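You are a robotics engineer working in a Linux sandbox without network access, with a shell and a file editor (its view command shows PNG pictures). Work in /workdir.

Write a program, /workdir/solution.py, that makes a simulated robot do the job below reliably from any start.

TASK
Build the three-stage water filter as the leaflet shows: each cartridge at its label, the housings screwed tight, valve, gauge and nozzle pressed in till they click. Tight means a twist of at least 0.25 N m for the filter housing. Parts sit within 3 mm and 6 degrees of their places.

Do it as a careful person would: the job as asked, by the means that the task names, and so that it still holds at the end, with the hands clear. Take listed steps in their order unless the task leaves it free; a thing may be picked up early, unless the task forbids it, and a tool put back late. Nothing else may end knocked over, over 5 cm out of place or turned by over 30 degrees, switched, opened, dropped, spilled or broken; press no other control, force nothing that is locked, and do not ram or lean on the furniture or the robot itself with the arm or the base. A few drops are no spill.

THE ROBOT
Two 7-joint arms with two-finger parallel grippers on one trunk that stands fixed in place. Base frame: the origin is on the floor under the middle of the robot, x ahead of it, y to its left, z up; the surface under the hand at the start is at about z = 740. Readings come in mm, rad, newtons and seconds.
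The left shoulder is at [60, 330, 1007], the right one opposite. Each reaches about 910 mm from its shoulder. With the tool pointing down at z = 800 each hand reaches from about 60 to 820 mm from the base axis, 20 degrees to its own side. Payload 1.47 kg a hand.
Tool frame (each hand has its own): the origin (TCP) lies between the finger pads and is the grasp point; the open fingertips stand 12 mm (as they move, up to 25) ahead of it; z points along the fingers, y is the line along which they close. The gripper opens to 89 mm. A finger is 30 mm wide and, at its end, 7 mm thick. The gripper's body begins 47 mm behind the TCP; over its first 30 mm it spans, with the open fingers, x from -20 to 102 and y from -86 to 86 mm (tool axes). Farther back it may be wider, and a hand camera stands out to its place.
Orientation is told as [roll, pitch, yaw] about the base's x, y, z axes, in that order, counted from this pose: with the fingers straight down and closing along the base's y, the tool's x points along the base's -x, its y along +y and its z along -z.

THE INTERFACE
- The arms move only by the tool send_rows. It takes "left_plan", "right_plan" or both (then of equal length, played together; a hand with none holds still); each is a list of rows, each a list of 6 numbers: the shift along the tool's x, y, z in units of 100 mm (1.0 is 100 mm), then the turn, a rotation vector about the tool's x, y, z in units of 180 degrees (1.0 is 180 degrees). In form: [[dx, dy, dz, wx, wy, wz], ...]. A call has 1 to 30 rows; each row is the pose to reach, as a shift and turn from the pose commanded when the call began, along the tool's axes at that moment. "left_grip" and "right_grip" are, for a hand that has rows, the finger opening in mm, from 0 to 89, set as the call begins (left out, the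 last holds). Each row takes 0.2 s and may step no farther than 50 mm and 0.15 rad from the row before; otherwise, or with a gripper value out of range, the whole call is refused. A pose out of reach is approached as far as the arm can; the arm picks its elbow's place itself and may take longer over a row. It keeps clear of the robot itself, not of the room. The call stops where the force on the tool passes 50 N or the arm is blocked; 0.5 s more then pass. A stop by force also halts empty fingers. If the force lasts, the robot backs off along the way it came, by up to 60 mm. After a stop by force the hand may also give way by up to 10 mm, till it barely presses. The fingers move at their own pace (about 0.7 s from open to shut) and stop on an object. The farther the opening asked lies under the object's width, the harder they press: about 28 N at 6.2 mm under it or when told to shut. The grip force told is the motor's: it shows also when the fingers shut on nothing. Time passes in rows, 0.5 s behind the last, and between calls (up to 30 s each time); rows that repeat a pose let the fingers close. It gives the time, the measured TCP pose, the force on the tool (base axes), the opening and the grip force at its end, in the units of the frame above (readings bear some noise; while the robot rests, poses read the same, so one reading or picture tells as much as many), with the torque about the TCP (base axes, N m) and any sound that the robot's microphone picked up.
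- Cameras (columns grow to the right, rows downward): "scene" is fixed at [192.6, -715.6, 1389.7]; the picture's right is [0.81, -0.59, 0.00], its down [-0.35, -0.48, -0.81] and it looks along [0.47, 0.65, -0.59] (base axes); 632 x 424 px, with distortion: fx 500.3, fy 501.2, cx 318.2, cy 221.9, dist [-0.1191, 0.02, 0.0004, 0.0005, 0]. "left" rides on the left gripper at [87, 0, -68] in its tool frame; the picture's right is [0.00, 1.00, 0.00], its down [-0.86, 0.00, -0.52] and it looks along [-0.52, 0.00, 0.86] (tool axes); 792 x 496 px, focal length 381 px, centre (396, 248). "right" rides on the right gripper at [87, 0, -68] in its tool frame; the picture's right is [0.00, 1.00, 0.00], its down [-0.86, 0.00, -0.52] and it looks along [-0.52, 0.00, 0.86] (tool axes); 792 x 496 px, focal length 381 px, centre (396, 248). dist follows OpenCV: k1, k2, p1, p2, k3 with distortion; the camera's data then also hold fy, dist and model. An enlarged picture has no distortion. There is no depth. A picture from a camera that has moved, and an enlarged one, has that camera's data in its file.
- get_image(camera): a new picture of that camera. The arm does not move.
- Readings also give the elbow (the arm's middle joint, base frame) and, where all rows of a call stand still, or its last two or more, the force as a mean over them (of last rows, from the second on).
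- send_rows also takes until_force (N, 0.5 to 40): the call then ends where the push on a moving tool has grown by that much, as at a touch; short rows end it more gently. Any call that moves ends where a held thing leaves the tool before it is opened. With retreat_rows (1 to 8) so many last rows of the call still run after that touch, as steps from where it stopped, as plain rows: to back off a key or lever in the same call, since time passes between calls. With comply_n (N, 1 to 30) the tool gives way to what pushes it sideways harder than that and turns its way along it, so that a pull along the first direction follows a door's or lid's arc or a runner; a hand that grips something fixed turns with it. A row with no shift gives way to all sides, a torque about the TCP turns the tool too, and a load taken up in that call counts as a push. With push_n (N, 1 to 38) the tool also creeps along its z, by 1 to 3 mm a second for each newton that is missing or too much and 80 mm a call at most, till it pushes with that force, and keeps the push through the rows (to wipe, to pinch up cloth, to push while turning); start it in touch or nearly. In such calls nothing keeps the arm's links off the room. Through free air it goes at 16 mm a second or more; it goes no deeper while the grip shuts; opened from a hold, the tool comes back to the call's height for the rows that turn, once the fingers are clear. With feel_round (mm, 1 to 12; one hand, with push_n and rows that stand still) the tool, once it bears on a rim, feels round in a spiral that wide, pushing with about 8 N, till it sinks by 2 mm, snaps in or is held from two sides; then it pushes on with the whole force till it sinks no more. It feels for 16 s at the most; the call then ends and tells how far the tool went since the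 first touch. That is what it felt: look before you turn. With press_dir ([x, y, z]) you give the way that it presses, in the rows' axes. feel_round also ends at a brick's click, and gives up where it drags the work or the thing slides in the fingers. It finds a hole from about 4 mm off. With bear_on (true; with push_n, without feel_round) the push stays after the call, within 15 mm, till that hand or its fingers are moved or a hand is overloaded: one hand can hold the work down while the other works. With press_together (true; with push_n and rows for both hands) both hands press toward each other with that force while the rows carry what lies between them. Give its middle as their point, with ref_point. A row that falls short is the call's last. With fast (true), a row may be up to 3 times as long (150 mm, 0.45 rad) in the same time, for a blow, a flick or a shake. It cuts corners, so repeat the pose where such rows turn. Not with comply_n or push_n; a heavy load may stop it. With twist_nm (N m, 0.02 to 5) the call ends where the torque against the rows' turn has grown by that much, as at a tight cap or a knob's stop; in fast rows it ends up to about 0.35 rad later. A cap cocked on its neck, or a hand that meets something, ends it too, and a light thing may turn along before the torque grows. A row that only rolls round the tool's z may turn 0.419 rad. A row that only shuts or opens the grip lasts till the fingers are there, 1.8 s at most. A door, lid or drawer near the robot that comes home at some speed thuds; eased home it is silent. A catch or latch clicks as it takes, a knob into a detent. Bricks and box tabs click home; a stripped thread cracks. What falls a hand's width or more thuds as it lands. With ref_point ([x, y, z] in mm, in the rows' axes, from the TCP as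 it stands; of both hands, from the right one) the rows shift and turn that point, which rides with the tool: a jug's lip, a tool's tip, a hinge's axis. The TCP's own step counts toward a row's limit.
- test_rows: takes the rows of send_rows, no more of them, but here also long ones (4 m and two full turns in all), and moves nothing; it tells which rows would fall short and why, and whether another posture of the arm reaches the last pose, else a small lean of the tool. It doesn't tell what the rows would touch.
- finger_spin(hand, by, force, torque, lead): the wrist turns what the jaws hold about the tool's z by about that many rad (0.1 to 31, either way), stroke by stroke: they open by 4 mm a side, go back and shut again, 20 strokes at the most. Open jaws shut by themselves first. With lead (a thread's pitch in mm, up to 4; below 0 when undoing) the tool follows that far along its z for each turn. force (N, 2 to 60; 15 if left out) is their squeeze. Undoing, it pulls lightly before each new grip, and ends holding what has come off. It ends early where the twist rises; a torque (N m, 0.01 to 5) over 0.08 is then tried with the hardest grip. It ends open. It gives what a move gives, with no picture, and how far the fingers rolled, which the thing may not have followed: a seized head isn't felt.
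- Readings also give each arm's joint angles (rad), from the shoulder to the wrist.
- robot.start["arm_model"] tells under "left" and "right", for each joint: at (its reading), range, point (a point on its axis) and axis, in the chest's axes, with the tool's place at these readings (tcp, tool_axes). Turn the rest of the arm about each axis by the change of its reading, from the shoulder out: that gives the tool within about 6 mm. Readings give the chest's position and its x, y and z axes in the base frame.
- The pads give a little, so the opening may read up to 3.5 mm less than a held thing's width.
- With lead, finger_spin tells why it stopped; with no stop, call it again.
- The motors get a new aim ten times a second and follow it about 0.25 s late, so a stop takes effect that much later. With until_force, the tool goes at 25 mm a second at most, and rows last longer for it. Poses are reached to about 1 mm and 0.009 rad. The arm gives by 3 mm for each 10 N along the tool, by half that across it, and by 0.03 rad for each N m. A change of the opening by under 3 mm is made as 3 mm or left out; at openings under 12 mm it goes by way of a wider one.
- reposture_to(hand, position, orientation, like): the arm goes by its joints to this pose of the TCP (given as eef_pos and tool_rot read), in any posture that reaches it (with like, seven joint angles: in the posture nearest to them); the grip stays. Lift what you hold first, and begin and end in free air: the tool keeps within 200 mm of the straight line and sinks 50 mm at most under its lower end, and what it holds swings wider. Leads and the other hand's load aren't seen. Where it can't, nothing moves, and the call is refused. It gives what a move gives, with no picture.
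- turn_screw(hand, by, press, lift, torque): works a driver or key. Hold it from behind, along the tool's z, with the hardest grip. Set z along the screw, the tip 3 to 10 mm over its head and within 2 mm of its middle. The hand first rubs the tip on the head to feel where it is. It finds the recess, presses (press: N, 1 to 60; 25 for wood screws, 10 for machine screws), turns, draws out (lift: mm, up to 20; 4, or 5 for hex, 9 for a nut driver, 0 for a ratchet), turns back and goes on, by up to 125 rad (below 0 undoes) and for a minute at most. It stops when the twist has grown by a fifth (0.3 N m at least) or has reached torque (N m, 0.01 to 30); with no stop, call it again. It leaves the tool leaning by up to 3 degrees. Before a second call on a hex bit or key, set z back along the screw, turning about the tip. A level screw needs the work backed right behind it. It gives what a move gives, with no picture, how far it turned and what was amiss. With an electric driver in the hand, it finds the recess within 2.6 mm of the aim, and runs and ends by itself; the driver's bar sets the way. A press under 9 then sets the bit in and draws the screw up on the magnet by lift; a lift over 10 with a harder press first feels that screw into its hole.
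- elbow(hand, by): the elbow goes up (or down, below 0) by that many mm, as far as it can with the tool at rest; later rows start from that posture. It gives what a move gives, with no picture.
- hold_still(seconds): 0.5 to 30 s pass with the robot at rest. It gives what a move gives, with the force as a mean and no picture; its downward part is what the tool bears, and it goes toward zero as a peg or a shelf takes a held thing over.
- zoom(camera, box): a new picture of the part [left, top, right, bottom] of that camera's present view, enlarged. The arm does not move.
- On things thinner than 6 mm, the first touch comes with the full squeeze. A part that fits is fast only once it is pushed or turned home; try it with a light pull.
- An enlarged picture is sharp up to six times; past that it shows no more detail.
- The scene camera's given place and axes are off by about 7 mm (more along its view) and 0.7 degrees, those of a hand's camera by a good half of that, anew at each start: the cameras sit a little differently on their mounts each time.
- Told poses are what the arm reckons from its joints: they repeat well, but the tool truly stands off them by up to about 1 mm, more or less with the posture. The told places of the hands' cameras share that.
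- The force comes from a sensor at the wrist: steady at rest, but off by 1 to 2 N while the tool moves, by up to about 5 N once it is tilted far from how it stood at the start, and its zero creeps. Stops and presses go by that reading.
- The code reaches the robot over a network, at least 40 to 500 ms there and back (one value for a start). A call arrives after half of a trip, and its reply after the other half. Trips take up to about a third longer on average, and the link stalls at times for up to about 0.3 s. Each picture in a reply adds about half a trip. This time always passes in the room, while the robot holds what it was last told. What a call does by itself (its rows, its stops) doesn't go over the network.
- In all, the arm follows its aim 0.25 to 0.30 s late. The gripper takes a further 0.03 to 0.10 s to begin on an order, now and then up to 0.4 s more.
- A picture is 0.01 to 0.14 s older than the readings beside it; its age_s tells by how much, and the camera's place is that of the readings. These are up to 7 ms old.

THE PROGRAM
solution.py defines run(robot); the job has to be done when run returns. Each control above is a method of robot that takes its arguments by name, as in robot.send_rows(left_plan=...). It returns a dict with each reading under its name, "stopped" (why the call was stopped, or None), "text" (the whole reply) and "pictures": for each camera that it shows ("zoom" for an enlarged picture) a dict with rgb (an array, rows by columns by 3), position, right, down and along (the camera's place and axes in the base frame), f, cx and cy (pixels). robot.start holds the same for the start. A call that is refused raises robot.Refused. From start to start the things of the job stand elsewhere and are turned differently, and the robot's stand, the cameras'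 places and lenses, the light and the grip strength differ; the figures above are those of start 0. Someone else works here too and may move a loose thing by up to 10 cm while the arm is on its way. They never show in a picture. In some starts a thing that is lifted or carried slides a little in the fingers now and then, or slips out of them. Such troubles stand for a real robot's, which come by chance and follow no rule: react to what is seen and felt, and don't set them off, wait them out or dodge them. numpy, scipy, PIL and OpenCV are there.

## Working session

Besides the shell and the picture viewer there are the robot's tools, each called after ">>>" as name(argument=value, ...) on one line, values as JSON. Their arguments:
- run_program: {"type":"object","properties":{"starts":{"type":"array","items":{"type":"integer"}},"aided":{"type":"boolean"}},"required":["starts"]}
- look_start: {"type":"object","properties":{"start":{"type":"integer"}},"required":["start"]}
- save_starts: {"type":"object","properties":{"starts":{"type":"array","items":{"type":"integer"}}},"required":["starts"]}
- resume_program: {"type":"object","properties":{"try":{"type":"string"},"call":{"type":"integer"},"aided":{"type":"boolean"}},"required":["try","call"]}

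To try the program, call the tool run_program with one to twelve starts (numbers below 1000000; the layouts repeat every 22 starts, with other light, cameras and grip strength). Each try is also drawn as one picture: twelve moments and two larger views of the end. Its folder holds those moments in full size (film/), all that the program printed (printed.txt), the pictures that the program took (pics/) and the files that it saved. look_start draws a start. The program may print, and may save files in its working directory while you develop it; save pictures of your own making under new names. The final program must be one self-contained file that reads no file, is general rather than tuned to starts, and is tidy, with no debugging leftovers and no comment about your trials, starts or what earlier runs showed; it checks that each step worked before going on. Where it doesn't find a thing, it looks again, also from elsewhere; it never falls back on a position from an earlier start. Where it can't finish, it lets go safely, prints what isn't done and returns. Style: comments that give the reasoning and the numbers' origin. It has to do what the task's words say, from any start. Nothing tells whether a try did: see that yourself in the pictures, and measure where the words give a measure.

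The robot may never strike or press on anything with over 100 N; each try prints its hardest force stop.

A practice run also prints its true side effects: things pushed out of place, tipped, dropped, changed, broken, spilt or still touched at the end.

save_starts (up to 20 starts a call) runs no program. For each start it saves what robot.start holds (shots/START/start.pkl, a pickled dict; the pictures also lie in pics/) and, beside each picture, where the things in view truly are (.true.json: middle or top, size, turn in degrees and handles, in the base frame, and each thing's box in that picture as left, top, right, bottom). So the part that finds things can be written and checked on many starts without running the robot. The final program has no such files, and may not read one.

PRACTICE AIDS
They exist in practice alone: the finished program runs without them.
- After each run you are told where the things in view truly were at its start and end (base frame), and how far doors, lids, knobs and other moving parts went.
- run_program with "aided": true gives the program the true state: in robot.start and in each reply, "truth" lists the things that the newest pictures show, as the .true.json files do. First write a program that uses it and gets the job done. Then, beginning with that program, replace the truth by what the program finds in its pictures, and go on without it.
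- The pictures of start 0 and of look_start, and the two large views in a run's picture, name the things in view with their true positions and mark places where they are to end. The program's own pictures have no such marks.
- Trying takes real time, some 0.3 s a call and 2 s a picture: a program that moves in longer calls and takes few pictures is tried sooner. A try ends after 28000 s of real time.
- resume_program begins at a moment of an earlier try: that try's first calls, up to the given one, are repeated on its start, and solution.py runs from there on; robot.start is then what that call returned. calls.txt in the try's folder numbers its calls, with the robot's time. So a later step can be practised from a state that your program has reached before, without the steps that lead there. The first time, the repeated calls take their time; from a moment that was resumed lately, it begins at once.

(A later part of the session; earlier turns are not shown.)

View /workdir/v/a.png

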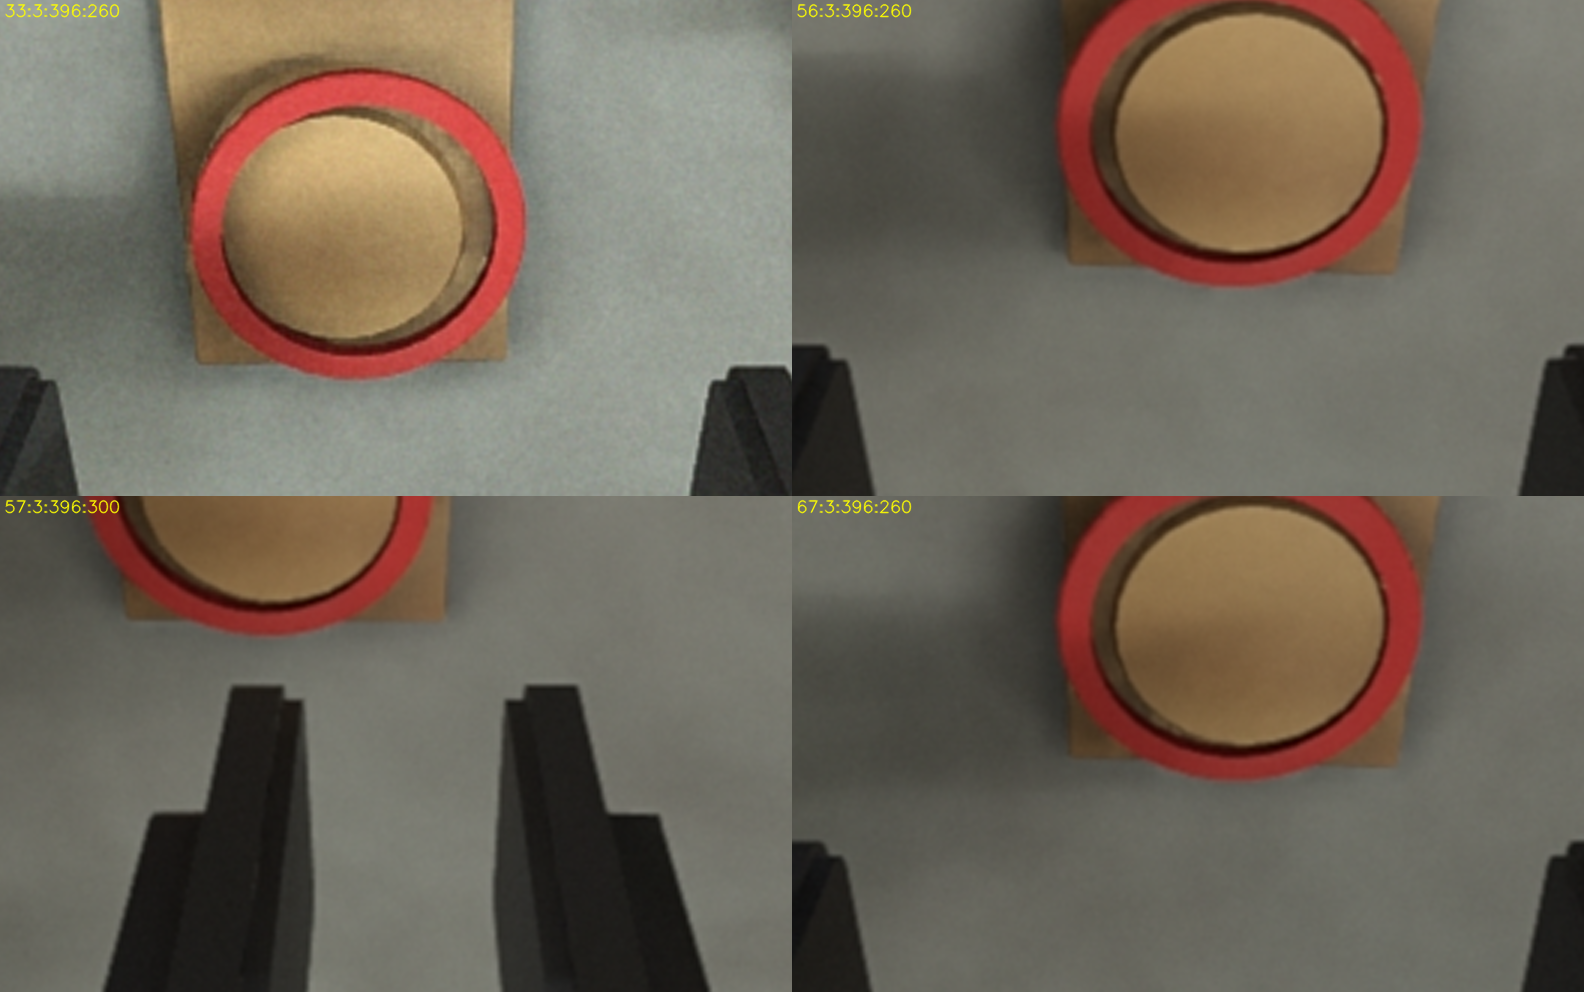

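```bash
cd /workdir && wc -l src/*.py && cat src/p1_geom.py src/p2_models.py
```

```text
   221 src/p1_geom.py
   231 src/p2_models.py
    90 src/p3_kin.py
   350 src/p4_vision.py
   157 src/p5_arm.py
   322 src/p6_plan.py
   810 src/p7_job.py
  2181 total
import collections
import functools
import heapq
import itertools
import math
import re

import cv2
import numpy as np
from scipy.ndimage import grey_dilation
from scipy.spatial.transform import Rotation

# ---------------------------------------------------------------------------
# Poses. A pose is a 4 x 4 matrix; lengths are in mm, angles in rad.
# ---------------------------------------------------------------------------

UP = np.array([0.0, 0.0, 1.0])
rad = math.radians


def pose(rotation=None, position=(0, 0, 0)):
    result = np.eye(4)
    if rotation is not None:
        result[:3, :3] = rotation
    result[:3, 3] = position
    return result


def shift(x=0.0, y=0.0, z=0.0):
    return pose(None, (x, y, z))


def turn(x=0.0, y=0.0, z=0.0):
    """The pose that turns by the rotation vector (x, y, z)."""
    return pose(Rotation.from_rotvec((x, y, z)).as_matrix())


def inverse(p):
    return pose(p[:3, :3].T, -p[:3, :3].T @ p[:3, 3])


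def apply(p, points):
    return np.asarray(points) @ p[:3, :3].T + p[:3, 3]


def unit(v):
    return v / np.maximum(np.linalg.norm(v, axis=-1, keepdims=True), 1e-9)


def rotation_vector(p):
    return Rotation.from_matrix(p[:3, :3]).as_rotvec()


def wrap(angle):
    return (angle + math.pi) % (2 * math.pi) - math.pi


def yaw_of(p):
    return math.atan2(p[1, 0], p[0, 0])


def tilt_of(p):
    """How far the z axis of a pose leans from the vertical."""
    return math.acos(np.clip(p[2, 2], -1, 1))


def along(origin, z_axis):
    """Some pose whose z axis is the given one."""
    z = unit(np.asarray(z_axis, float))
    x = unit(np.cross((0, 1, 0) if abs(z[1]) < 0.9 else (1, 0, 0), z))
    return pose(np.column_stack([x, np.cross(z, x), z]), origin)


# ---------------------------------------------------------------------------
# Solids. Each can tell its edges as seen from a point, which lines of sight it
# blocks, and how far points are from it. The same models thus serve for finding
# things in pictures and for keeping the arms off them.
# ---------------------------------------------------------------------------

NO_EDGE = np.zeros((0, 3)), np.zeros((0, 3))
SKIN = 0.2  # solids shrink by this for sight tests, or they would hide their own edges


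def slab(start, direction, low, high):
    """The stretch of start + t * direction that lies between low and high."""
    direction = np.where(np.abs(direction) < 1e-9, 1e-9, direction)
    a, b = (low - start) / direction, (high - start) / direction
    return np.minimum(a, b), np.maximum(a, b)


def line_points(a, b, step):
    count = max(1, int(np.linalg.norm(b - a) / step))
    share = (np.arange(count)[:, None] + 0.5) / count
    return a + share * (b - a), np.tile(unit(b - a), (count, 1))


class Rod:
    """A cylinder or cone from a to b, maybe with a bore. Smooth joints show no rims."""

    def __init__(self, a, b, radius, end_radius=None, bore=0.0, colour=None, clear=False, rims=True):
        a, b = (np.array((0, 0, e) if np.isscalar(e) else e, float) for e in (a, b))
        self.frame = along(a, b - a)
        self.back = inverse(self.frame)
        self.length = np.linalg.norm(b - a)
        self.radii = (radius, radius if end_radius is None else end_radius)
        self.bore, self.colour, self.clear, self.rims = bore, colour, clear, rims
        self.middle = (a + b) / 2

    def edges(self, eye, step):
        eye = apply(self.back, eye)
        pieces = [NO_EDGE]
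        for z, outer in zip((0, self.length), self.radii) if self.rims else ():
            for r in (outer, self.bore) if self.bore else (outer,):
                angles = np.linspace(0, 2 * math.pi, max(8, int(2 * math.pi * r / step)), False)
                c, s = np.cos(angles), np.sin(angles)
                pieces.append((np.column_stack([r * c, r * s, z + 0 * c]),
                               np.column_stack([-s, c, 0 * c])))
        # The two flanks lie where the lines of sight just touch the mantle.
        r0, r1 = self.radii
        touch = (r0 + (r1 - r0) * eye[2] / self.length) / max(math.hypot(*eye[:2]), 1e-6)
        if abs(touch) < 1:
            for side in (-1, 1):
                angle = math.atan2(eye[1], eye[0]) + side * math.acos(touch)
                out = np.array([math.cos(angle), math.sin(angle), 0])
                pieces.append(line_points(r0 * out, r1 * out + self.length * UP, step))
        points, tangents = (np.vstack(p) for p in zip(*pieces))
        return apply(self.frame, points), tangents @ self.frame[:3, :3].T

    def skin(self, step):
        """Points spread over the mantle and both ends."""
        outer = max(self.radii)
        rings = [(np.interp(z, (0, self.length), self.radii), z) for z in spread(0, self.length, step)]
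        rings += [(r, z) for r in spread(self.bore, outer, step) for z in (0, self.length)]
        return apply(self.frame, [(r * math.cos(a), r * math.sin(a), z) for r, z in rings
                                  for a in spread(0, 2 * math.pi, step / r)])

    def hides(self, points, eye):
        start = apply(self.back, points)
        ray = apply(self.back, eye) - start
        a = np.maximum((ray[:, :2] ** 2).sum(1), 1e-9)
        nearest = -(start[:, :2] * ray[:, :2]).sum(1) / a
        miss = (start[:, :2] ** 2).sum(1) - a * nearest ** 2

        def within(radius):
            half = np.sqrt(np.maximum(radius ** 2 - miss, 0) / a)
            return nearest - half, nearest + half

        enter, leave = slab(start[:, 2], ray[:, 2], SKIN, self.length - SKIN)
        first, last = within(min(self.radii) - SKIN)
        enter, leave = np.maximum(np.maximum(enter, first), 0), np.minimum(np.minimum(leave, last), 1)
        hidden = enter < leave
        if self.bore:
            first, last = within(self.bore + SKIN)
            hidden &= (enter < first) | (leave > last)
        return hidden

    def distance(self, points):
        local = apply(self.back, points)
        radial = np.hypot(local[..., 0], local[..., 1]) - max(self.radii)
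        axial = np.abs(local[..., 2] - self.length / 2) - self.length / 2
        return (np.hypot(np.maximum(radial, 0), np.maximum(axial, 0))
                + np.minimum(np.maximum(radial, axial), 0))


class Block:
    """A box between two corners, given in the axes of `frame`."""

    def __init__(self, low, high, colour=None, frame=np.eye(4)):
        low, high = np.array(low, float), np.array(high, float)
        self.frame = frame @ shift(*(low + high) / 2)
        self.back = inverse(self.frame)
        self.half = np.abs(high - low) / 2
        self.colour, self.clear = colour, False
        self.middle = self.frame[:3, 3]

    def edges(self, eye, step):
        pieces = []
        for axis, sign_a, sign_b in itertools.product(range(3), (-1, 1), (-1, 1)):
            if self.half[axis] > 1:
                pieces.append(line_points(*(np.roll((end, sign_a, sign_b), axis) * self.half
                                            for end in (-1, 1)), step))
        points, tangents = (np.vstack(p) for p in zip(*pieces))
        return apply(self.frame, points), tangents @ self.frame[:3, :3].T

    def skin(self, step):
        points = []
        for axis in range(3):
            lines = [(-h, h) if i == axis else spread(-h, h, step) for i, h in enumerate(self.half)]
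            points += itertools.product(*lines)
        return apply(self.frame, points)

    def hides(self, points, eye):
        start = apply(self.back, points)
        enter, leave = slab(start, apply(self.back, eye) - start, SKIN - self.half, self.half - SKIN)
        return (np.maximum(enter.max(1), 0) < np.minimum(leave.min(1), 1)) & (self.half.min() > SKIN)

    def distance(self, points):
        excess = np.abs(apply(self.back, points)) - self.half
        return np.linalg.norm(np.maximum(excess, 0), axis=-1) + np.minimum(excess.max(-1), 0)


def spread(low, high, step):
    """The middles of equal cells, about `step` wide, between low and high."""
    count = max(1, round((high - low) / step))
    return low + (np.arange(count) + 0.5) * (high - low) / count


def hidden_by(solids, points, eye):
    hidden = np.zeros(len(points), bool)
    for solid in solids:
        if not solid.clear:
            hidden |= solid.hides(points, eye)
    return hidden


def visible_edges(solids, eye, step):
    """Points on the edges that are seen from `eye`, and their directions."""
    points, tangents = (np.vstack(p) for p in zip(*(s.edges(eye, step) for s in solids)))
    seen = ~hidden_by(solids, points, eye)
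    return points[seen], tangents[seen]


# ---------------------------------------------------------------------------
# The things of the job, with sizes measured in calibrated pictures. A part's z
# axis points up once it is fitted, and its origin is then its lowest point.
# ---------------------------------------------------------------------------

TABLE = 740.0


class Kind:
    """The shape of a thing, and the ways in which it can rest on a level top.

    `telling` are the colours by which it is looked for. A rest is a pose on the plane
    z = 0 and the turn about the vertical after which it looks the same (0: any turn).
    `holds` are the heights on its axis at which it may be gripped, the best first.
    `spots` name the points at which a colour shows that is not that of a whole solid.
    """

    def __init__(self, name, solids, telling, rests, holds=(), **spots):
        self.name, self.solids, self.telling, self.rests, self.holds = name, solids, telling, rests, holds
        self.spots = spots
        self.reversible = any(period == math.pi for _, period in rests)  # both ends are alike
        self.one_sided = any(period and rest[2, 2] > 0.9 for rest, period in rests)  # its turn about its axis shows
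        self.fine = np.vstack([s.skin(2 if holds else 4) for s in solids])  # to judge grips by
        self.top = self.fine[:, 2].max()
        self.middle = (self.fine.min(0) + self.fine.max(0)) / 2
        self.radius = np.linalg.norm(self.fine - self.middle, axis=1).max() + 2
        skins = [s.skin(np.clip(self.radius / 12, 2.5, 10)) for s in solids]
        self.skin = np.vstack(skins)
        self.colours = np.concatenate([[s.colour or ""] * len(p) for s, p in zip(solids, skins)])

    def propped(self):
        """Rough poses in which a fallen part may lean on other things, or lie on top of them."""
        if self.radius > 60:
            return []
        flat = self.top < 10
        tilts = (20, 45, 70) if flat else (30, 55, 72) if self.reversible else (55, 72, 108, 125)
        leaning = [turn(y=rad(tilt)) @ turn(z=roll) for tilt in tilts for roll in ((1.6, -1.6) if self.one_sided else (0,))]
        level = [rest for rest, _ in self.rests[:2]]
        poses = [(where, 0) for where in leaning] + [(where, height) for where in level for height in (22, 30, 44)]
        poses += [(where, 30) for where in leaning if flat or abs(where[2, 2]) < 0.4]
        return [shift(*-apply(where, self.middle)[:2], height - apply(where, self.fine)[:, 2].min()) @ where for where, height in poses]

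    def marks(self, where):
        """For each telling colour, some of the points at which it shows."""
        return {colour: apply(where, points) for colour, points in self.own_marks(*np.round(4 * where[2, :3])).items()}

    @functools.lru_cache(None)
    def own_marks(self, *up):
        """Only faces that look upward count, as the others lie in shade. "Busy" stands for sharp
        contrasts, which show all over a small thing."""
        above, below = (np.min([s.distance(self.skin + lift * unit(np.array(up))) for s in self.solids if not s.clear], 0)
                        for lift in (1.5, -1.5))
        lit = (above > 0.7) & (below < -0.7)
        marks = {colour: self.skin if colour == "busy" else self.skin[lit & (self.colours == colour)]
                 for colour in self.telling}
        return {colour: np.random.default_rng(0).permutation(points)[:40]
                for colour, points in {**marks, **self.spots}.items() if len(points) > 5}


class Thing:
    """One thing of some kind, where it is believed to be."""

    def __init__(self, kind, where):
        self.kind, self.pose = kind, where
        self.fitted = False
        self.doubted = False  # it seemed gone once

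    @property
    def middle(self):
        return apply(self.pose, self.kind.middle)

    @property
    def skin(self):
        return apply(self.pose, self.kind.skin)

    def hides(self, points, eye):
        rays = unit(points - eye)
        if not (np.linalg.norm(np.cross(rays, self.middle - eye), axis=1) < self.kind.radius).any():
            return np.zeros(len(points), bool)
        back = inverse(self.pose)
        return hidden_by(self.kind.solids, apply(back, points), apply(back, eye))

    def distance(self, points):
        local = apply(inverse(self.pose), points)
        return np.min([s.distance(local) for s in self.kind.solids], axis=0)


def standing(period=0.0, height=0.0):
    return shift(z=height), period


def lying(radius, centre, roll=0.0, period=2 * math.pi):
    """On its side; at roll 0 the thing's x axis points down."""
    return shift(z=radius) @ turn(y=math.pi / 2) @ turn(z=roll) @ shift(z=-centre), period


def peg(x, y, low, high, radius, **options):
    return Rod((x, y, low), (x, y, high), radius, **options)


# The manifold's x axis runs from IN to OUT, and its labels lie toward -y.
DECK, BOSS_TOP, PORT_TOP = 30.0, 44.0, 46.0
BOSSES = (-88.0, 0.0, 88.0)
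VALVE_PORT, GAUGE_PORT, NOZZLE_PORT = (-168.0, -28.0), (-168.0, 32.0), (168.0, 0.0)
LABELS = [Block((x - 33, -54, DECK), (x + 33, -36, DECK)) for x in BOSSES]
MANIFOLD = Kind(
    "manifold",
    [Block((-198, -59, 0), (198, 59, DECK), "blue"), *LABELS,
     *(peg(x, 0, DECK, BOSS_TOP, 21.7, bore=6.8, colour="blue") for x in BOSSES),
     *(peg(x, y, DECK, PORT_TOP, 11, bore=bore, colour="white")
       for (x, y), bore in ((VALVE_PORT, 5.2), (GAUGE_PORT, 4.2), (NOZZLE_PORT, 6.2))),
     *(Block((end * 198, -14, 0), (end * 222, 14, 3)) for end in (-1, 1))],
    ("blue", "white"), [standing(2 * math.pi)])

# The leaflet leans back by 30 degrees over its foot plate. It is told by its six blue drawings.
BOARD = shift(y=-93, z=4) @ turn(x=rad(60))
DRAWINGS = [(-131, 42), (0, 59), (134, 64), (-127, 199), (0, 170), (140, 170)]
LEAFLET = Kind(
    "leaflet", [Block((-210, 0, -3), (210, 300, 0), frame=BOARD), Block((-210, -93, 0), (210, 96, 4))],
    (), [standing(2 * math.pi)],
    blue=apply(BOARD, [(x + dx, y, 0) for x, y in DRAWINGS for dx in (-35, 0, 35)]))

# The holder and the two blocks lie along their z axes, so that they are gripped like rods.
POSTS, POST_TOP, PEG_TOP, PEG_RADIUS = (-90.0, 0.0, 90.0), 18.0, 21.0, 21.0
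HOLDER = Kind(
    "seal holder",
    [Block((-125, -30, 0), (125, 30, 6), "wood"),
     *(peg(x, 0, 6, POST_TOP, 25.5, colour="wood") for x in POSTS),
     *(peg(x, 0, POST_TOP, PEG_TOP, PEG_RADIUS, colour="wood") for x in POSTS)],
    ("wood",), [standing(math.pi)])
TUBE_BLOCK = Kind(
    "tube block", [Block((-15, -24, -74), (15, 24, 74), "wood")],
    ("wood",), [lying(15, 0, period=math.pi)], holds=(0, -25, 25, -55, 55))
FITTING_BLOCK = Kind(
    "fitting block", [Block((-11, -24, -89), (11, 24, 89), "wood")],
    ("wood",), [lying(11, 0, period=math.pi)], holds=(0, -30, 30, -55, 55, -75, 75))

RING_BORE, RING_RADIUS, RING_HEIGHT = 23.1, 28.0, 4.0
RING = Kind("seal ring", [Rod(0, RING_HEIGHT, RING_RADIUS, bore=RING_BORE, colour="red")],
            ("red",), [standing(height=POST_TOP), standing(), standing(height=DECK)])
TUBE = Kind("core tube", [Rod(0, 88, 6.4, bore=5, colour="dark")],
            ("busy", "dark"), [lying(6.4, 44, period=math.pi), standing()], holds=(78, 64, 44))
CARTRIDGES = {
    colour: Kind(name, [Rod(low, high, radius, bore=7.3, colour=colour, rims=radius == 19)
                        for low, high, radius in ((0, 5, 19), (5, 67, 18.3), (67, 72, 19))],
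                 (colour, "busy") if colour == "dark" else (colour,), [standing(), lying(19, 36, period=math.pi)], holds=(58, 46, 34))
    for colour, name in (("white", "sediment cartridge"), ("dark", "carbon cartridge"),
                         ("orange", "resin cartridge"))}
HOUSING = Kind(
    "filter housing",
    [Rod(0, 14, 27, bore=22.7, colour="blue"), Rod(14, 87, 25.9, clear=True, rims=False),
     Rod(87, 94, 25.9, 21, clear=True, rims=False)],
    ("blue",), [lying(27, 47), standing(), (shift(z=94) @ turn(x=math.pi), 0.0)], holds=(62, 48, 74, 34))

# The fittings' stems go 14 mm into a port or into the block, whose holes end 8 mm over the table.
STEM, IN_BLOCK = 14.0, 8.0


def barrel(low, high, radius, colour=None):
    """A turned piece of a fitting, with a chamfer of a fifth of its radius at each end."""
    cut = radius / 5
    return [Rod(low, low + cut, radius - cut, radius, colour=colour), Rod(high - cut, high, radius, radius - cut, colour=colour),
            Rod(low + cut, high - cut, radius, colour=colour, rims=False)]


VALVE = Kind(
    "inlet valve",
    [*barrel(0, 17, 5, "white"), *barrel(STEM, 54, 9.5, "white"), *barrel(52, 64, 6),
     Rod((9, 0, 34), (12.6, 0, 34), 5), Block((12.6, -3.3, 21.3), (16.7, 3.3, 46.7), "red")],
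    ("white", "red"),
    [*(lying(9.5, 34, rad(roll)) for roll in (72, -72, 130, -130, 180)), standing(2 * math.pi, IN_BLOCK)],
    holds=(38, 46, 30, 20))
NEEDLE = rad(-135)  # where the dial's zero lies
GAUGE = Kind(
    "pressure gauge",
    [*barrel(0, 16, 4), Rod(STEM, 26, 7.2, colour="brass"), Rod(26, 43.5, 19, colour="dark"), Rod(43.5, 44, 18, colour="white")],
    ("dark", "white", "brass", "busy"),
    [standing(), standing(height=IN_BLOCK), lying(19, 35), (shift(z=44) @ turn(x=math.pi), 0.0)],
    holds=(42, 36))
SPOUT = [(0, 0, 48), (0, 0, 68), (3.3, 0, 74), (10, 0, 77), (19, 0, 77), (24.5, 0, 74.5), (26, 0, 70), (26, 0, 64.5)]
NOZZLE = Kind(
    "outlet nozzle",
    [*barrel(0, 17, 6), *barrel(STEM, 48, 9.5),
     *(Rod(a, b, 3.8, rims=False) for a, b in zip(SPOUT, SPOUT[1:]))],
    (),
    [lying(9.5, 34, rad(78)), lying(9.5, 34, rad(-78)), standing(2 * math.pi, IN_BLOCK)],
    holds=(33, 40, 26, 18), gleam=[(0, 0, z) for z in range(3, 68, 5)] + SPOUT[1:] * 2)

# The places that hold parts ready: for a kind, what holds it, and its poses in that thing's frame.
SEATS = {TUBE: (TUBE_BLOCK, [shift(9, 0, z) @ turn(y=-math.pi / 2) for z in (-50, 0, 50)])}


# ---------------------------------------------------------------------------
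# The hand, in the tool frame. Each finger rides on a 55 mm parallel link, so its
# tip moves ahead as it closes.
# ---------------------------------------------------------------------------

WIDEST = 89.0
PAD = 15.0  # half the width of a finger
CAMERA = shift(86.5, 0, -67.7) @ turn(y=-rad(31.2))  # z is its line of sight


def link_angle(opening):
    return math.asin((35.5 - (WIDEST - opening) / 2) / 55)


def fingertip(opening):
    """How far the fingertips stand ahead of the TCP."""
    return 55 * math.cos(link_angle(opening)) - 30


@functools.lru_cache(None)
def fingers(opening):
    tip, swing = fingertip(opening), link_angle(WIDEST) - link_angle(opening)
    elbow = np.array([35, -91]) + np.array([46, 17]) * math.cos(swing) + np.array([-17, 46]) * math.sin(swing)
    solids = []
    for side in (-1, 1):
        pad, joint = side * opening / 2, (0, side * elbow[0], elbow[1])
        knuckle, link = (pad + side * 11, tip - 46), (0, pad + side * 26, tip - 61)
        solids += [Block((-PAD - 1, pad, tip - 44), (PAD + 1, pad + side * 7, tip)),
                   Block((-12, pad + side * 7, tip - 40), (12, pad + side * 13, tip - 11)),
                   Rod((-14, *knuckle), (14, *knuckle), 8), Rod((0, *knuckle), link, 9),
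                   Rod(link, joint, 7), Rod(joint, (0, side * 35, -91), 7)]
    return solids


PALM = [Block((-25, -52, -95), (25, 52, -48)), Block((-36, -50, -150), (36, 50, -95)),
        Block((-58, -15, -125), (-33, 15, -86)), Rod(-270, -150, 42),
        Rod((35, 0, -128), (85, 0, -95), 8), Block((-14, -14, -26), (14, 14, 0), frame=CAMERA)]
```

```bash
cd /workdir && cat src/p5_arm.py
```

```text
# ---------------------------------------------------------------------------
# Moving.
# ---------------------------------------------------------------------------

GIVE = (0.3, 0.8)  # mm by which the arm yields to each newton, from stiff postures to soft ones
STRIDE = np.array([1, 1, 1, 1, 0.7, 0.7, 0.4])  # stages of a swing for each radian that a joint goes


class Trouble(Exception):
    """A step went otherwise than planned; maybe a thing was lost. The job looks again and tries anew."""

    def __init__(self, reason, lost=None):
        super().__init__(reason)
        self.lost = lost


class Refusal(Trouble):
    """The robot would not make a move, and has not stirred."""


def raised(where, height):
    return shift(z=height) @ where


def apart(a, b):
    return np.linalg.norm(a[:3, 3] - b[:3, 3])


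def twisted(a, b):
    return np.linalg.norm(rotation_vector(inverse(a) @ b))


def partway(a, b, share):
    way = inverse(a) @ b
    return a @ shift(*share * way[:3, 3]) @ turn(*share * rotation_vector(way))


class Arm:
    """One arm, with its latest readings and what it holds."""

    def __init__(self, robot, name):
        self.robot, self.name = robot, name
        start = robot.start
        chest = pose(Rotation.from_matrix(np.transpose(start["chest axes"])).as_matrix(), start["chest position"])
        self.chain = Chain(start["arm_model"][name], chest)
        self.side = 1 if name == "left" else -1
        self.mounting = np.eye(4)          # how the camera truly sits, against how it is told to
        self.load, self.held = None, None  # the thing in the fingers, and its pose in the tool frame
        self.clicks = 0
        self.read(start)
        self.aim = self.pose               # the commanded pose, from which rows are counted

    def read(self, reply):
        def reading(name):
            return np.array(reply[f"{self.name}_{name}"], float)

        self.pose = pose(Rotation.from_euler("xyz", reading("tool_rot")).as_matrix() @ TOOL_DOWN, reading("eef_pos"))
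        self.joints, self.force = reading("joint angles"), reading("wrist_force")
        self.opening = float(reading("grip_width"))
        if self.load:
            self.load.pose = self.pose @ self.held

    def call(self, control, aim, **arguments):
        """Calls a control that should leave the tool commanded to `aim`. Says why it stopped, if it did."""
        try:
            reply = getattr(self.robot, control)(**arguments)
        except self.robot.Refused as refusal:
            raise Refusal(f"a move was refused ({refusal})") from None
        self.read(reply)
        self.clicks += bool(re.search("heard.*(snap|click)", reply["text"]))
        stopped = reply["stopped"] or ""
        short = aim is not None and "out of reach" in reply["text"] and apart(self.pose, aim) > 2
        if aim is not None and "on the row's line" in stopped and apart(self.aim, aim) > 0.1:
            way = (aim - self.aim)[:3, 3]
            aim = partway(self.aim, aim, (self.pose - self.aim)[:3, 3] @ way / (way @ way))
        elif aim is None or stopped or short:
            aim = self.pose
        self.aim = aim
        if self.load and ("left the tool" in stopped or self.opening < 2):
            thing, self.load = self.load, None
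            raise Trouble(f"the {thing.kind.name} left the fingers", thing)
        if "passed its limit" in stopped or "blocked" in stopped:
            raise Trouble(stopped)
        if short:
            raise Trouble(f"the {self.name} arm falls short of its goal")
        return stopped

    def follow(self, poses, grip=None, **options):
        """Goes through some poses, one row each."""
        steps = [inverse(self.aim) @ p for p in poses]
        options[self.name + "_plan"] = [[*(s[:3, 3] / 100).tolist(), *(rotation_vector(s) / math.pi).tolist()] for s in steps]
        if grip is not None:
            options[self.name + "_grip"] = float(grip)
        return self.call("send_rows", None if "push_n" in options else poses[-1], **options)

    def line(self, target, step=25.0, **options):
        """Goes straight to a pose, by `step` mm a row (a row takes 0.2 s)."""
        start, stopped = self.aim, ""
        count = math.ceil(max(apart(start, target) / step, twisted(start, target) / 0.12) - 0.02)
        for first in range(0, count, 30):
            stopped = stopped or self.follow([partway(start, target, (i + 1) / count)
                                              for i in range(first, min(first + 30, count))], **options)
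        return stopped

    def settle(self, target):
        """Goes to a pose in free air. Friction in the joints leaves up to 0.8 mm; more is taken up."""
        self.line(target, 10)
        if apart(self.pose, target) > 0.9:
            self.aim = partway(self.aim, self.pose, 0.7)
            self.line(target)

    def touch(self, target, force, step=1.2):
        """Goes straight toward a pose till it is held up, and says whether it was. A stop comes
        0.25 s late, in which rows of 1.2 mm add 5 N. As the force reads off while the arm moves,
        a stop counts only if it comes twice at the same place."""
        for again in range(6):
            before = self.pose
            if not self.line(target, step, until_force=force):
                return again > 0 and apart(self.pose, before) < 0.8
            if again and apart(self.pose, before) < 0.8:
                break
        return True

    def press(self, most, depth):
        """Presses straight down, 4 N more at a time, till there is a click, the force is `most` or
        the tool has sunk by `depth`; then eases off. Under load the arm gives sideways too, which
        would cock a part in its hole. So each step aims off by the give that the readings show."""
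        straight, idle, clicks, push = self.pose, self.force[2], self.clicks, 0
        for _ in range(25):
            if self.clicks > clicks or push > most - 1 or straight[2, 3] - self.pose[2, 3] > depth:
                break
            more = min(4, most - push)
            ahead = 1 + more / max(push, 6)
            give, tip = (self.pose - self.aim)[:3, 3], rotation_vector(self.pose @ inverse(self.aim))
            aim = pose((turn(*-ahead * tip[:2]) @ straight)[:3, :3], straight[:3, 3] - ahead * give)
            aim[2, 3] = self.aim[2, 3] - more * np.clip(give[2] / max(push, 1), *GIVE)
            self.follow([aim])
            push = self.force[2] - idle
        self.line(raised(straight, self.pose[2, 3] - straight[2, 3]))

    def grip(self, opening):
        self.follow([self.aim], np.clip(opening, 0, WIDEST))

    def swing(self, joints):
        """Goes by the joints to a posture, in stages so short that the arm keeps to the planned way."""
        for stage in np.linspace(self.joints, joints, 2 + int(np.abs((joints - self.joints) * STRIDE).max()))[1:]:
            tool = self.chain.forward(stage)[0][0]
            try:
                self.call("reposture_to", tool, hand=self.name, position=tool[:3, 3].tolist(), like=stage.tolist(),
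                          orientation=Rotation.from_matrix(tool[:3, :3] @ TOOL_DOWN).as_euler("xyz").tolist())
            except Refusal:
                self.line(tool)

    def picture(self):
        return View(self.robot.get_image(camera=self.name)["pictures"][self.name], self)
```

```bash
cd /workdir && cat src/p6_plan.py
```

```text
# ---------------------------------------------------------------------------
# Planning: where the arms have room, how a thing can be gripped, and the ways
# between two postures.
# ---------------------------------------------------------------------------

AMPLE = 20.0       # the room kept on the way; more is not measured
OVER_TABLE = 1.5   # left under the fingertips; the tool stands off its reading by up to 1 mm
FOREARM = 62.0     # radius
HOVER = 70.0       # from this far above its grip the hand's camera sees a thing whole
CRUISE = TABLE + 105  # no loose thing reaches up to here, wherever it may have been moved
CHEAP, DEAREST = 3.2, 9.0  # a move that costs more than the first strains the arm or passes close by things
LEANS = [rad(sign * angle) for angle in (15, 30, 40, 50, 60, 75, 90) for sign in (1, -1)] + [0.0]
ROUND = [turn(z=rad(angle)) for angle in range(0, 360, 15)]

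Grip = collections.namedtuple("Grip", "cost tool held width swing", defaults=[0])
Stance = collections.namedtuple("Stance", "cost arm tool joints opening back")
Move = collections.namedtuple("Move", "cost thing grip pick put")


@functools.lru_cache(None)
def probe(opening):
    """Points on the hand, and how far each has to stay from things: more where they are sparse."""
    parts = [(solid, 4, 1.5) if isinstance(solid, Block) else (solid, 8, 3.5) for solid in fingers(opening)]
    parts += [(solid, 12, 7.0) for solid in PALM]
    skins = [solid.skin(step) for solid, step, _ in parts]
    return np.vstack(skins), np.concatenate([[need] * len(skin) for skin, (_, _, need) in zip(skins, parts)])


def body(arm, tools, joints, opening, load=None):
    """Points on the hand, its load and the forearm in some postures, and the room that each needs."""
    points, needs = probe(round(opening))
    if load is not None:
        points, needs = np.vstack([points, load]), np.concatenate([needs, np.ones(len(load))])
    tools = np.reshape(tools, (-1, 4, 4))
    hand = points @ tools[:, :3, :3].transpose(0, 2, 1) + tools[:, None, :3, 3]
    _, links, _ = arm.chain.forward(joints)
    forearm = np.linspace(links[:, 3], links[:, 4], 9, axis=1)
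    return np.hstack([hand, forearm]), np.concatenate([needs, [FOREARM] * 9])


def between(local, grow=0.0):
    """Of points in the frame of the pads' centre, those that lie between the pads."""
    x, _, z = local.T
    return local[(np.abs(x) < PAD + grow) & (z < PAD + grow) & (z > PAD - 44)]


def lowered(pads, skin, height):
    """Centres the pads on what lies between them, their lowest corner no lower than `height`.
    Returns their pose and the points of the skin in its frame."""
    for _ in range(2):
        across = between(apply(inverse(pads), skin))[:, 1]
        across = across if len(across) else np.zeros(1)
        pads = pads @ shift(y=(across.min() + across.max()) / 2)
        corner = pads[2, 3] - np.abs(pads[2, :3]) @ (PAD, np.ptp(across) / 2 + 11, PAD)
        pads = raised(pads, max(0, height - corner))
    return pads, apply(inverse(pads), skin)


def grip_at(cost, pads, width, where):
    tool = pads @ shift(z=PAD - fingertip(width))
    return Grip(cost, tool, inverse(tool) @ where, width)


def rod_grips(thing):
    """The ways to grip a part across its axis, so that it can be fitted."""
    kind = thing.kind
    upright = abs(thing.pose[2, 2]) > 0.85
    ends = [thing.pose]
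    if kind.reversible and not upright:
        ends.append(thing.pose @ shift(z=2 * kind.middle[2]) @ turn(x=math.pi))
    for where in ends:
        skin = apply(where, kind.skin)
        level = math.atan2(where[2, 1], where[2, 0])
        spins = ([(0, spin) for spin in ROUND] if upright else
                 [(0.6 * abs(roll), turn(z=level + half + rad(12 * roll))) for half in (0, math.pi) for roll in (0, 1, -1)])
        for (penalty, spin), lean, (rank, height) in itertools.product(spins, LEANS, enumerate(kind.holds)):
            wanted = where @ shift(z=height) @ spin @ pose(TOOL_DOWN) @ turn(y=lean)
            if wanted[2, 2] > 0.05:
                continue
            pads, local = lowered(wanted, skin, TABLE + OVER_TABLE)
            if np.abs((inverse(pads) @ wanted)[::2, 3]).max() < PAD - 3:
                grip = grip_at(0.3 * rank + penalty, pads, min(np.ptp(between(local)[:, 1]), WIDEST), where)
                # The camera should see the part's lower end from the side, to aim it at its place.
                sight = np.linalg.norm(np.cross(unit(grip.held[:3, 3] - CAMERA[:3, 3]), grip.held[:3, 2]))
                yield grip._replace(cost=grip.cost + ramp(sight, 0.5, 0.2))


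def level_grips(thing):
    """Pads that close about level on a thing: in every direction and lean, at every place."""
    skin = apply(thing.pose, thing.kind.fine)
    top, middle = skin[:, 2].max(), thing.middle
    heights = [TABLE + OVER_TABLE] if top < TABLE + 21 else [top - 10, min(top - 18, middle[2] - 8) if top < TABLE + 60 else top - 25]
    for yaw, lean, roll in itertools.product(ROUND, (0, 15, -15, 30, -30, 45, -45, -60), (0, 8, -8)):
        attitude = yaw @ pose(TOOL_DOWN) @ turn(y=-rad(lean)) @ turn(x=rad(roll))
        aside = (skin - middle) @ yaw[:3, 0]
        for place, height in itertools.product(spread(aside.min() - 10, aside.max() + 10, 3 + thing.kind.radius / 15), heights):
            near = skin[np.abs(aside - place) < 26]
            pads = shift(*(middle + place * yaw[:3, 0])[:2], height + PAD) @ attitude
            yield (0.03 * abs(roll) + 0.02 * abs(place), *lowered(pads, near, height))


def swung(thing, angle):
    """A thing's pose after a turn about the vertical through the middle of its axis."""
    hub = apply(thing.pose, (0, 0, thing.kind.middle[2]))
    return shift(*hub) @ turn(z=angle) @ shift(*-hub) @ thing.pose


def loose_grips(thing):
    """Any firm grip, to get a thing out of a corner. It is firm if both pads bear with their faces,
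    not their edges, at places that lie opposite within the angle of friction; and it is sure if
    that stays so when the pads are some millimetres off. Pads that close aslant on the middle of
    a slim lying part will do as well, as they swing it into their own direction."""
    slim = thing.kind in (TUBE, VALVE, NOZZLE) and abs(thing.pose[2, 2]) < 0.3
    hub = apply(thing.pose, (0, 0, thing.kind.middle[2]))
    for cost, pads, local in level_grips(thing):
        touched = between(local, -3)
        least, width, outer, most = (np.ptp(between(local, grow)[:, 1]) if len(between(local, grow)) else 0 for grow in (-5, -3, 1.5, 3))
        if not width or not 7 < outer < WIDEST - 12:
            continue
        a, b = (touched[side * touched[:, 1] > (side * touched[:, 1]).max() - 0.7][:, ::2] for side in (-1, 1))
        offset = np.maximum(0, np.maximum(a.min(0) - b.max(0), b.min(0) - a.max(0)))
        swing = wrap(2 * (math.atan2(*pads[1::-1, 1]) + math.pi / 2 - math.atan2(*thing.pose[1::-1, 2]))) / 2
        if outer < width + 1.5 and np.linalg.norm(offset) < 0.2 * width:
            yield grip_at(cost + 0.5 + ramp(width, 50, 75) + 2 * ramp(most - least, 1, 8), pads, width, thing.pose)
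        elif slim and abs(swing) < rad(62) and np.linalg.norm((hub - pads[:3, 3])[:2]) < 12:
            x, _, z = apply(inverse(pads), hub)
            grip = grip_at(cost + 0.6 + abs(swing) + 4 * abs(pads[2, 1]) + 2 * ramp(max(abs(x), z), PAD - 4, PAD + 1),
                           pads, 19, swung(thing, swing))
            yield grip._replace(width=outer, swing=swing)


def ring_tool(centre, side, attitude, reach, opening):
    """The tool with its outer pad `reach` from a centre, and its lowest corner at that centre's
    height. A leaning finger meets the ring only with the part of its end that is near that corner."""
    slope = attitude[2, 0]
    corner = -math.copysign(PAD, slope)
    bearing = corner * (1 - min(1, 3 / max(abs(slope) * 2 * PAD, 1e-6)))
    tool = shift(*centre + (reach - opening / 2) * side) @ attitude @ shift(-bearing, 0, -fingertip(opening))
    return raised(tool, (bearing - corner) * slope)


def ring_grips(thing, sides, floor):
    """Grips on a ring's wall, which leave it round. The fingertips stand 3 mm over its underside,
    or over the `floor` inside it; they feel their way from there."""
    for (cost, side), half, lean in itertools.product(sides, (0, math.pi), (0, 8, -8, 16, -16, 24, -24)):
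        attitude = turn(z=math.atan2(side[1], side[0]) + math.pi / 2 + half) @ pose(TOOL_DOWN) @ turn(y=rad(lean))
        centre = thing.pose[:3, 3].copy()
        centre[2] = 3 + max(centre[2] - RING_RADIUS * side @ thing.pose[:3, 2], floor)
        tool = ring_tool(centre, side, attitude, RING_RADIUS * abs(thing.pose[2, 2]) + 5.6, 20)
        level = shift(*thing.pose[:2, 3], centre[2] - 3)
        yield Grip(cost + abs(lean) / 8, tool, inverse(tool) @ level, 6)


class Room:
    """The things on the table as obstacles, and what the arms can do among them."""

    def __init__(self, arms, things, cruise=CRUISE):
        self.arms, self.things, self.cruise = arms, things, cruise

    def gaps(self, points, needs, without):
        """For each posture, by how much it keeps off the things, and how low it reaches."""
        gaps = np.full(points.shape[:2], AMPLE)
        needs = np.broadcast_to(needs, gaps.shape)
        under = points[..., 2] - needs
        for thing in self.things:
            if thing is not without:
                near = under < thing.skin[:, 2].max() + AMPLE
                near[near] = np.linalg.norm(points[near] - thing.middle, axis=1) < thing.kind.radius + needs[near] + AMPLE
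                if near.any():
                    gaps[near] = np.minimum(gaps[near], thing.distance(points[near]) - needs[near])
        return gaps.min(1), under.min(1)

    @staticmethod
    def reachable(arm, tools, rise, spare=0.0):
        """For the tool poses that an arm reaches, also `rise` higher and `spare` farther out: the strain,
        index and posture."""
        tools = np.reshape(tools, (-1, 4, 4))
        joints, good = arm.chain.solve(tools)
        strain = np.zeros(len(tools))
        if good.any():
            beyond = raised(tools[good], rise)
            beyond[:, :2, 3] += spare * unit(beyond[:, :2, 3] - arm.chain.shoulder[:2])
            higher, fine = arm.chain.solve(beyond, joints[good])
            ease = np.minimum(arm.chain.ease(joints[good]), arm.chain.ease(higher))
            down = -tools[good, 2, 2]
            strain[good] = (ramp(ease, 0.2, LEAST_EASE) + 0.15 * np.abs(joints[good, 4]) + 0.1 * np.abs(joints[good, 2])
                            + 0.5 * ramp(np.abs(joints[good, 6]), 2.6, 3) + 0.4 * (1 - down) + ramp(down, 0.5, 0))
            good[good] = fine
        return [(strain[i], i, joints[i]) for i in np.flatnonzero(good)]

    def stance(self, cost, arm, tool, joints, thing, where, width):
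        """An arm with its fingers open round a thing in some pose, if they have room for that and a way
        out: straight up, or first back along the fingers, which also lets a low hand's camera see it."""
        own = Thing(thing.kind, where)
        for play, penalty in ((14, 0), (7, 0.6)):
            opening = min(width + play, WIDEST)
            points, needs = body(arm, tool, joints, opening)
            (gap,), (lowest,) = self.gaps(points, needs, thing)
            for back in ((0, 45) if tool[2, 2] < -0.45 else (45, 0)) if gap > 0 and lowest > TABLE - 1 else ():
                way = [-back * share * tool[:3, 2] for share in (0, 0.33, 0.67, 1) if back or not share]
                moved = points + np.array(way + [way[-1] + height * UP for height in (12, 24, 36, 48)])[:, None]
                if (thing.kind is RING or (own.distance(moved) - needs).min() > 0) and self.gaps(moved, needs, thing)[0].min() > 0:
                    return Stance(cost + penalty + 0.8 * ramp(gap, 6, 0), arm, tool, joints, opening, back)
        return None

    def put(self, arm, thing, grip, goals, rise):
        """The easiest stance for setting a thing down in one of some poses, each with its cost."""
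        tools = [where @ inverse(grip.held) for _, where in goals]
        best = None
        for cost, i, joints in sorted(((strain + goals[i][0], i, joints) for strain, i, joints in self.reachable(arm, tools, rise)),
                                      key=lambda entry: entry[0]):
            if best and best.cost <= cost:
                break
            stance = self.stance(cost, arm, tools[i], joints, thing, goals[i][1], grip.width)
            if stance and (not best or stance.cost < best.cost):
                best = stance
        return best

    def free(self, thing, poses):
        """Whether a thing can pass through some poses and at most graze the others."""
        return self.gaps(np.array([apply(where, thing.kind.skin) for where in poses]), 0, thing)[0].min() > -2.5

    def picks(self, thing, grips):
        """The grips that an arm reaches: their cost so far, the arm, grip and posture, the cheapest first."""
        grips = list(grips)
        spare = RING_RADIUS * (thing.kind is RING)  # to get a ring loose, the tool goes over its middle
        return sorted(((grips[i].cost + strain, arm, grips[i], joints) for arm in self.arms if grips
                       for strain, i, joints in self.reachable(arm, [grip.tool for grip in grips], HOVER, spare)),
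                      key=lambda entry: entry[0])

    def pick(self, thing, cost, arm, grip, joints):
        stance = self.stance(cost, arm, grip.tool, joints, thing, thing.pose, grip.width)
        if stance and (not grip.swing or self.free(thing, [swung(thing, share * grip.swing) for share in (0.33, 0.67, 1)])):
            return stance
        return None

    def first_pick(self, thing, picks):
        return next(filter(None, (self.pick(thing, *pick) for pick in picks)), None)

    def move(self, thing, picks, goals, rise=HOVER, limit=DEAREST):
        """The cheapest way to take a thing to one of some poses, if there is one under `limit`."""
        best, puts = None, {}
        for cost, arm, grip, joints in picks:
            if cost + 0.1 > limit:
                break
            pick = self.pick(thing, cost, arm, grip, joints)
            if pick and pick.cost < limit:
                # Grips that hold the thing's axis alike fare alike at the goal.
                key = arm, *np.round(grip.held[:3, 2], 2), *np.round(grip.held[:3, 3])
                if key not in puts:
                    puts[key] = self.put(arm, thing, grip, goals, rise)
                if puts[key] and pick.cost + puts[key].cost < limit:
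                    limit = pick.cost + puts[key].cost
                    best = Move(limit, thing, grip, pick, puts[key])
        return best

    def without(self, thing, *added):
        return Room(self.arms, [other for other in self.things if other is not thing] + list(added))

    def clearance(self, arm, tools, joints):
        """For an arm as it is now, with its load, in some postures: the room round it, and its
        height over the cruising level."""
        load = apply(arm.held, arm.load.kind.skin) if arm.load else None
        gaps, lowest = self.gaps(*body(arm, tools, joints, arm.opening, load), arm.load)
        return np.array([gaps, np.minimum(lowest - self.cruise, AMPLE)])

    def clear_above(self, arm, tool, joints):
        """The lowest pose straight above this one that has ample room, or else has most, and its posture."""
        tools = np.array([raised(tool, height) for height in range(0, 241, 15)])
        postures, good = arm.chain.solve(tools, joints)
        good[0] = True
        worth = (1, 0.1) @ np.minimum(self.clearance(arm, tools, postures), AMPLE - 1)
        best = np.where(np.logical_and.accumulate(good), worth, -np.inf).argmax()
        return tools[best], postures[best]

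    def straight(self, arm, tool, joints):
        """Whether a pose is so near, and the way there so free, that the tool can go straight."""
        if np.abs(joints - arm.joints).max() > 0.5 or apart(arm.pose, tool) > 120:
            return False
        postures = np.linspace(arm.joints, joints, 8)
        gaps = self.clearance(arm, [partway(arm.pose, tool, share) for share in np.linspace(0, 1, 8)], postures)[0]
        return gaps.min() > min(gaps[0], gaps[-1], 6) - 1

    def route(self, arm, goal):
        """Postures that lead from the arm's own to `goal`, with room all along the straight lines
        between their joint angles: the shortest way over some stops that lie higher or nearer."""
        ends = np.array([arm.joints, goal])
        seeds = np.repeat([*ends, ends.mean(0)], 10, 0)
        tools = arm.chain.forward(seeds)[0]
        inward = unit((arm.chain.shoulder - tools[:, :3, 3]) * (1, 1, 0))
        for tool, way, (up, back) in zip(tools, inward, itertools.cycle(itertools.product((25, 60, 120, 220, 330), (0, 140)))):
            tool[:3, 3] += up * UP + back * way
        stops, good = arm.chain.solve(tools, seeds)
        stops = np.vstack([ends, stops[good], arm.chain.solve(parking(arm))[0]])
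        least = np.minimum(self.clearance(arm, arm.chain.forward(ends)[0], ends).min(1) - 4, (AMPLE - 5, 0))
        lengths = np.linalg.norm((stops[:, None] - stops) * (1, 1, 0.7, 1, 0.4, 0.4, 0.15), axis=2)

        def passable(a, b):
            postures = np.linspace(stops[a], stops[b], int(lengths[a, b] / 0.04) + 3)
            return all((self.clearance(arm, arm.chain.forward(some)[0], some).min(1) > least).all()
                       for some in (postures[::4], postures))

        heap, done = [(0, 0, [0])], set()
        while heap:
            _, length, path = heapq.heappop(heap)
            here = path[-1]
            if here in done or here and not passable(path[-2], here):
                continue
            if here == 1:
                return stops[path[1:]]
            done.add(here)
            for onward in set(range(len(stops))) - done:
                longer = length + lengths[here, onward] + 0.1
                heapq.heappush(heap, (longer + lengths[onward, 1], longer, path + [onward]))
        raise Trouble(f"the {arm.name} arm has no free way to its goal")


def parking(arm):
    """Beside the robot's chest: out of the other arm's way and sight, and above the leaflet."""
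    return shift(250, 480 * arm.side, 1130) @ turn(z=math.pi) @ pose(TOOL_DOWN)
```

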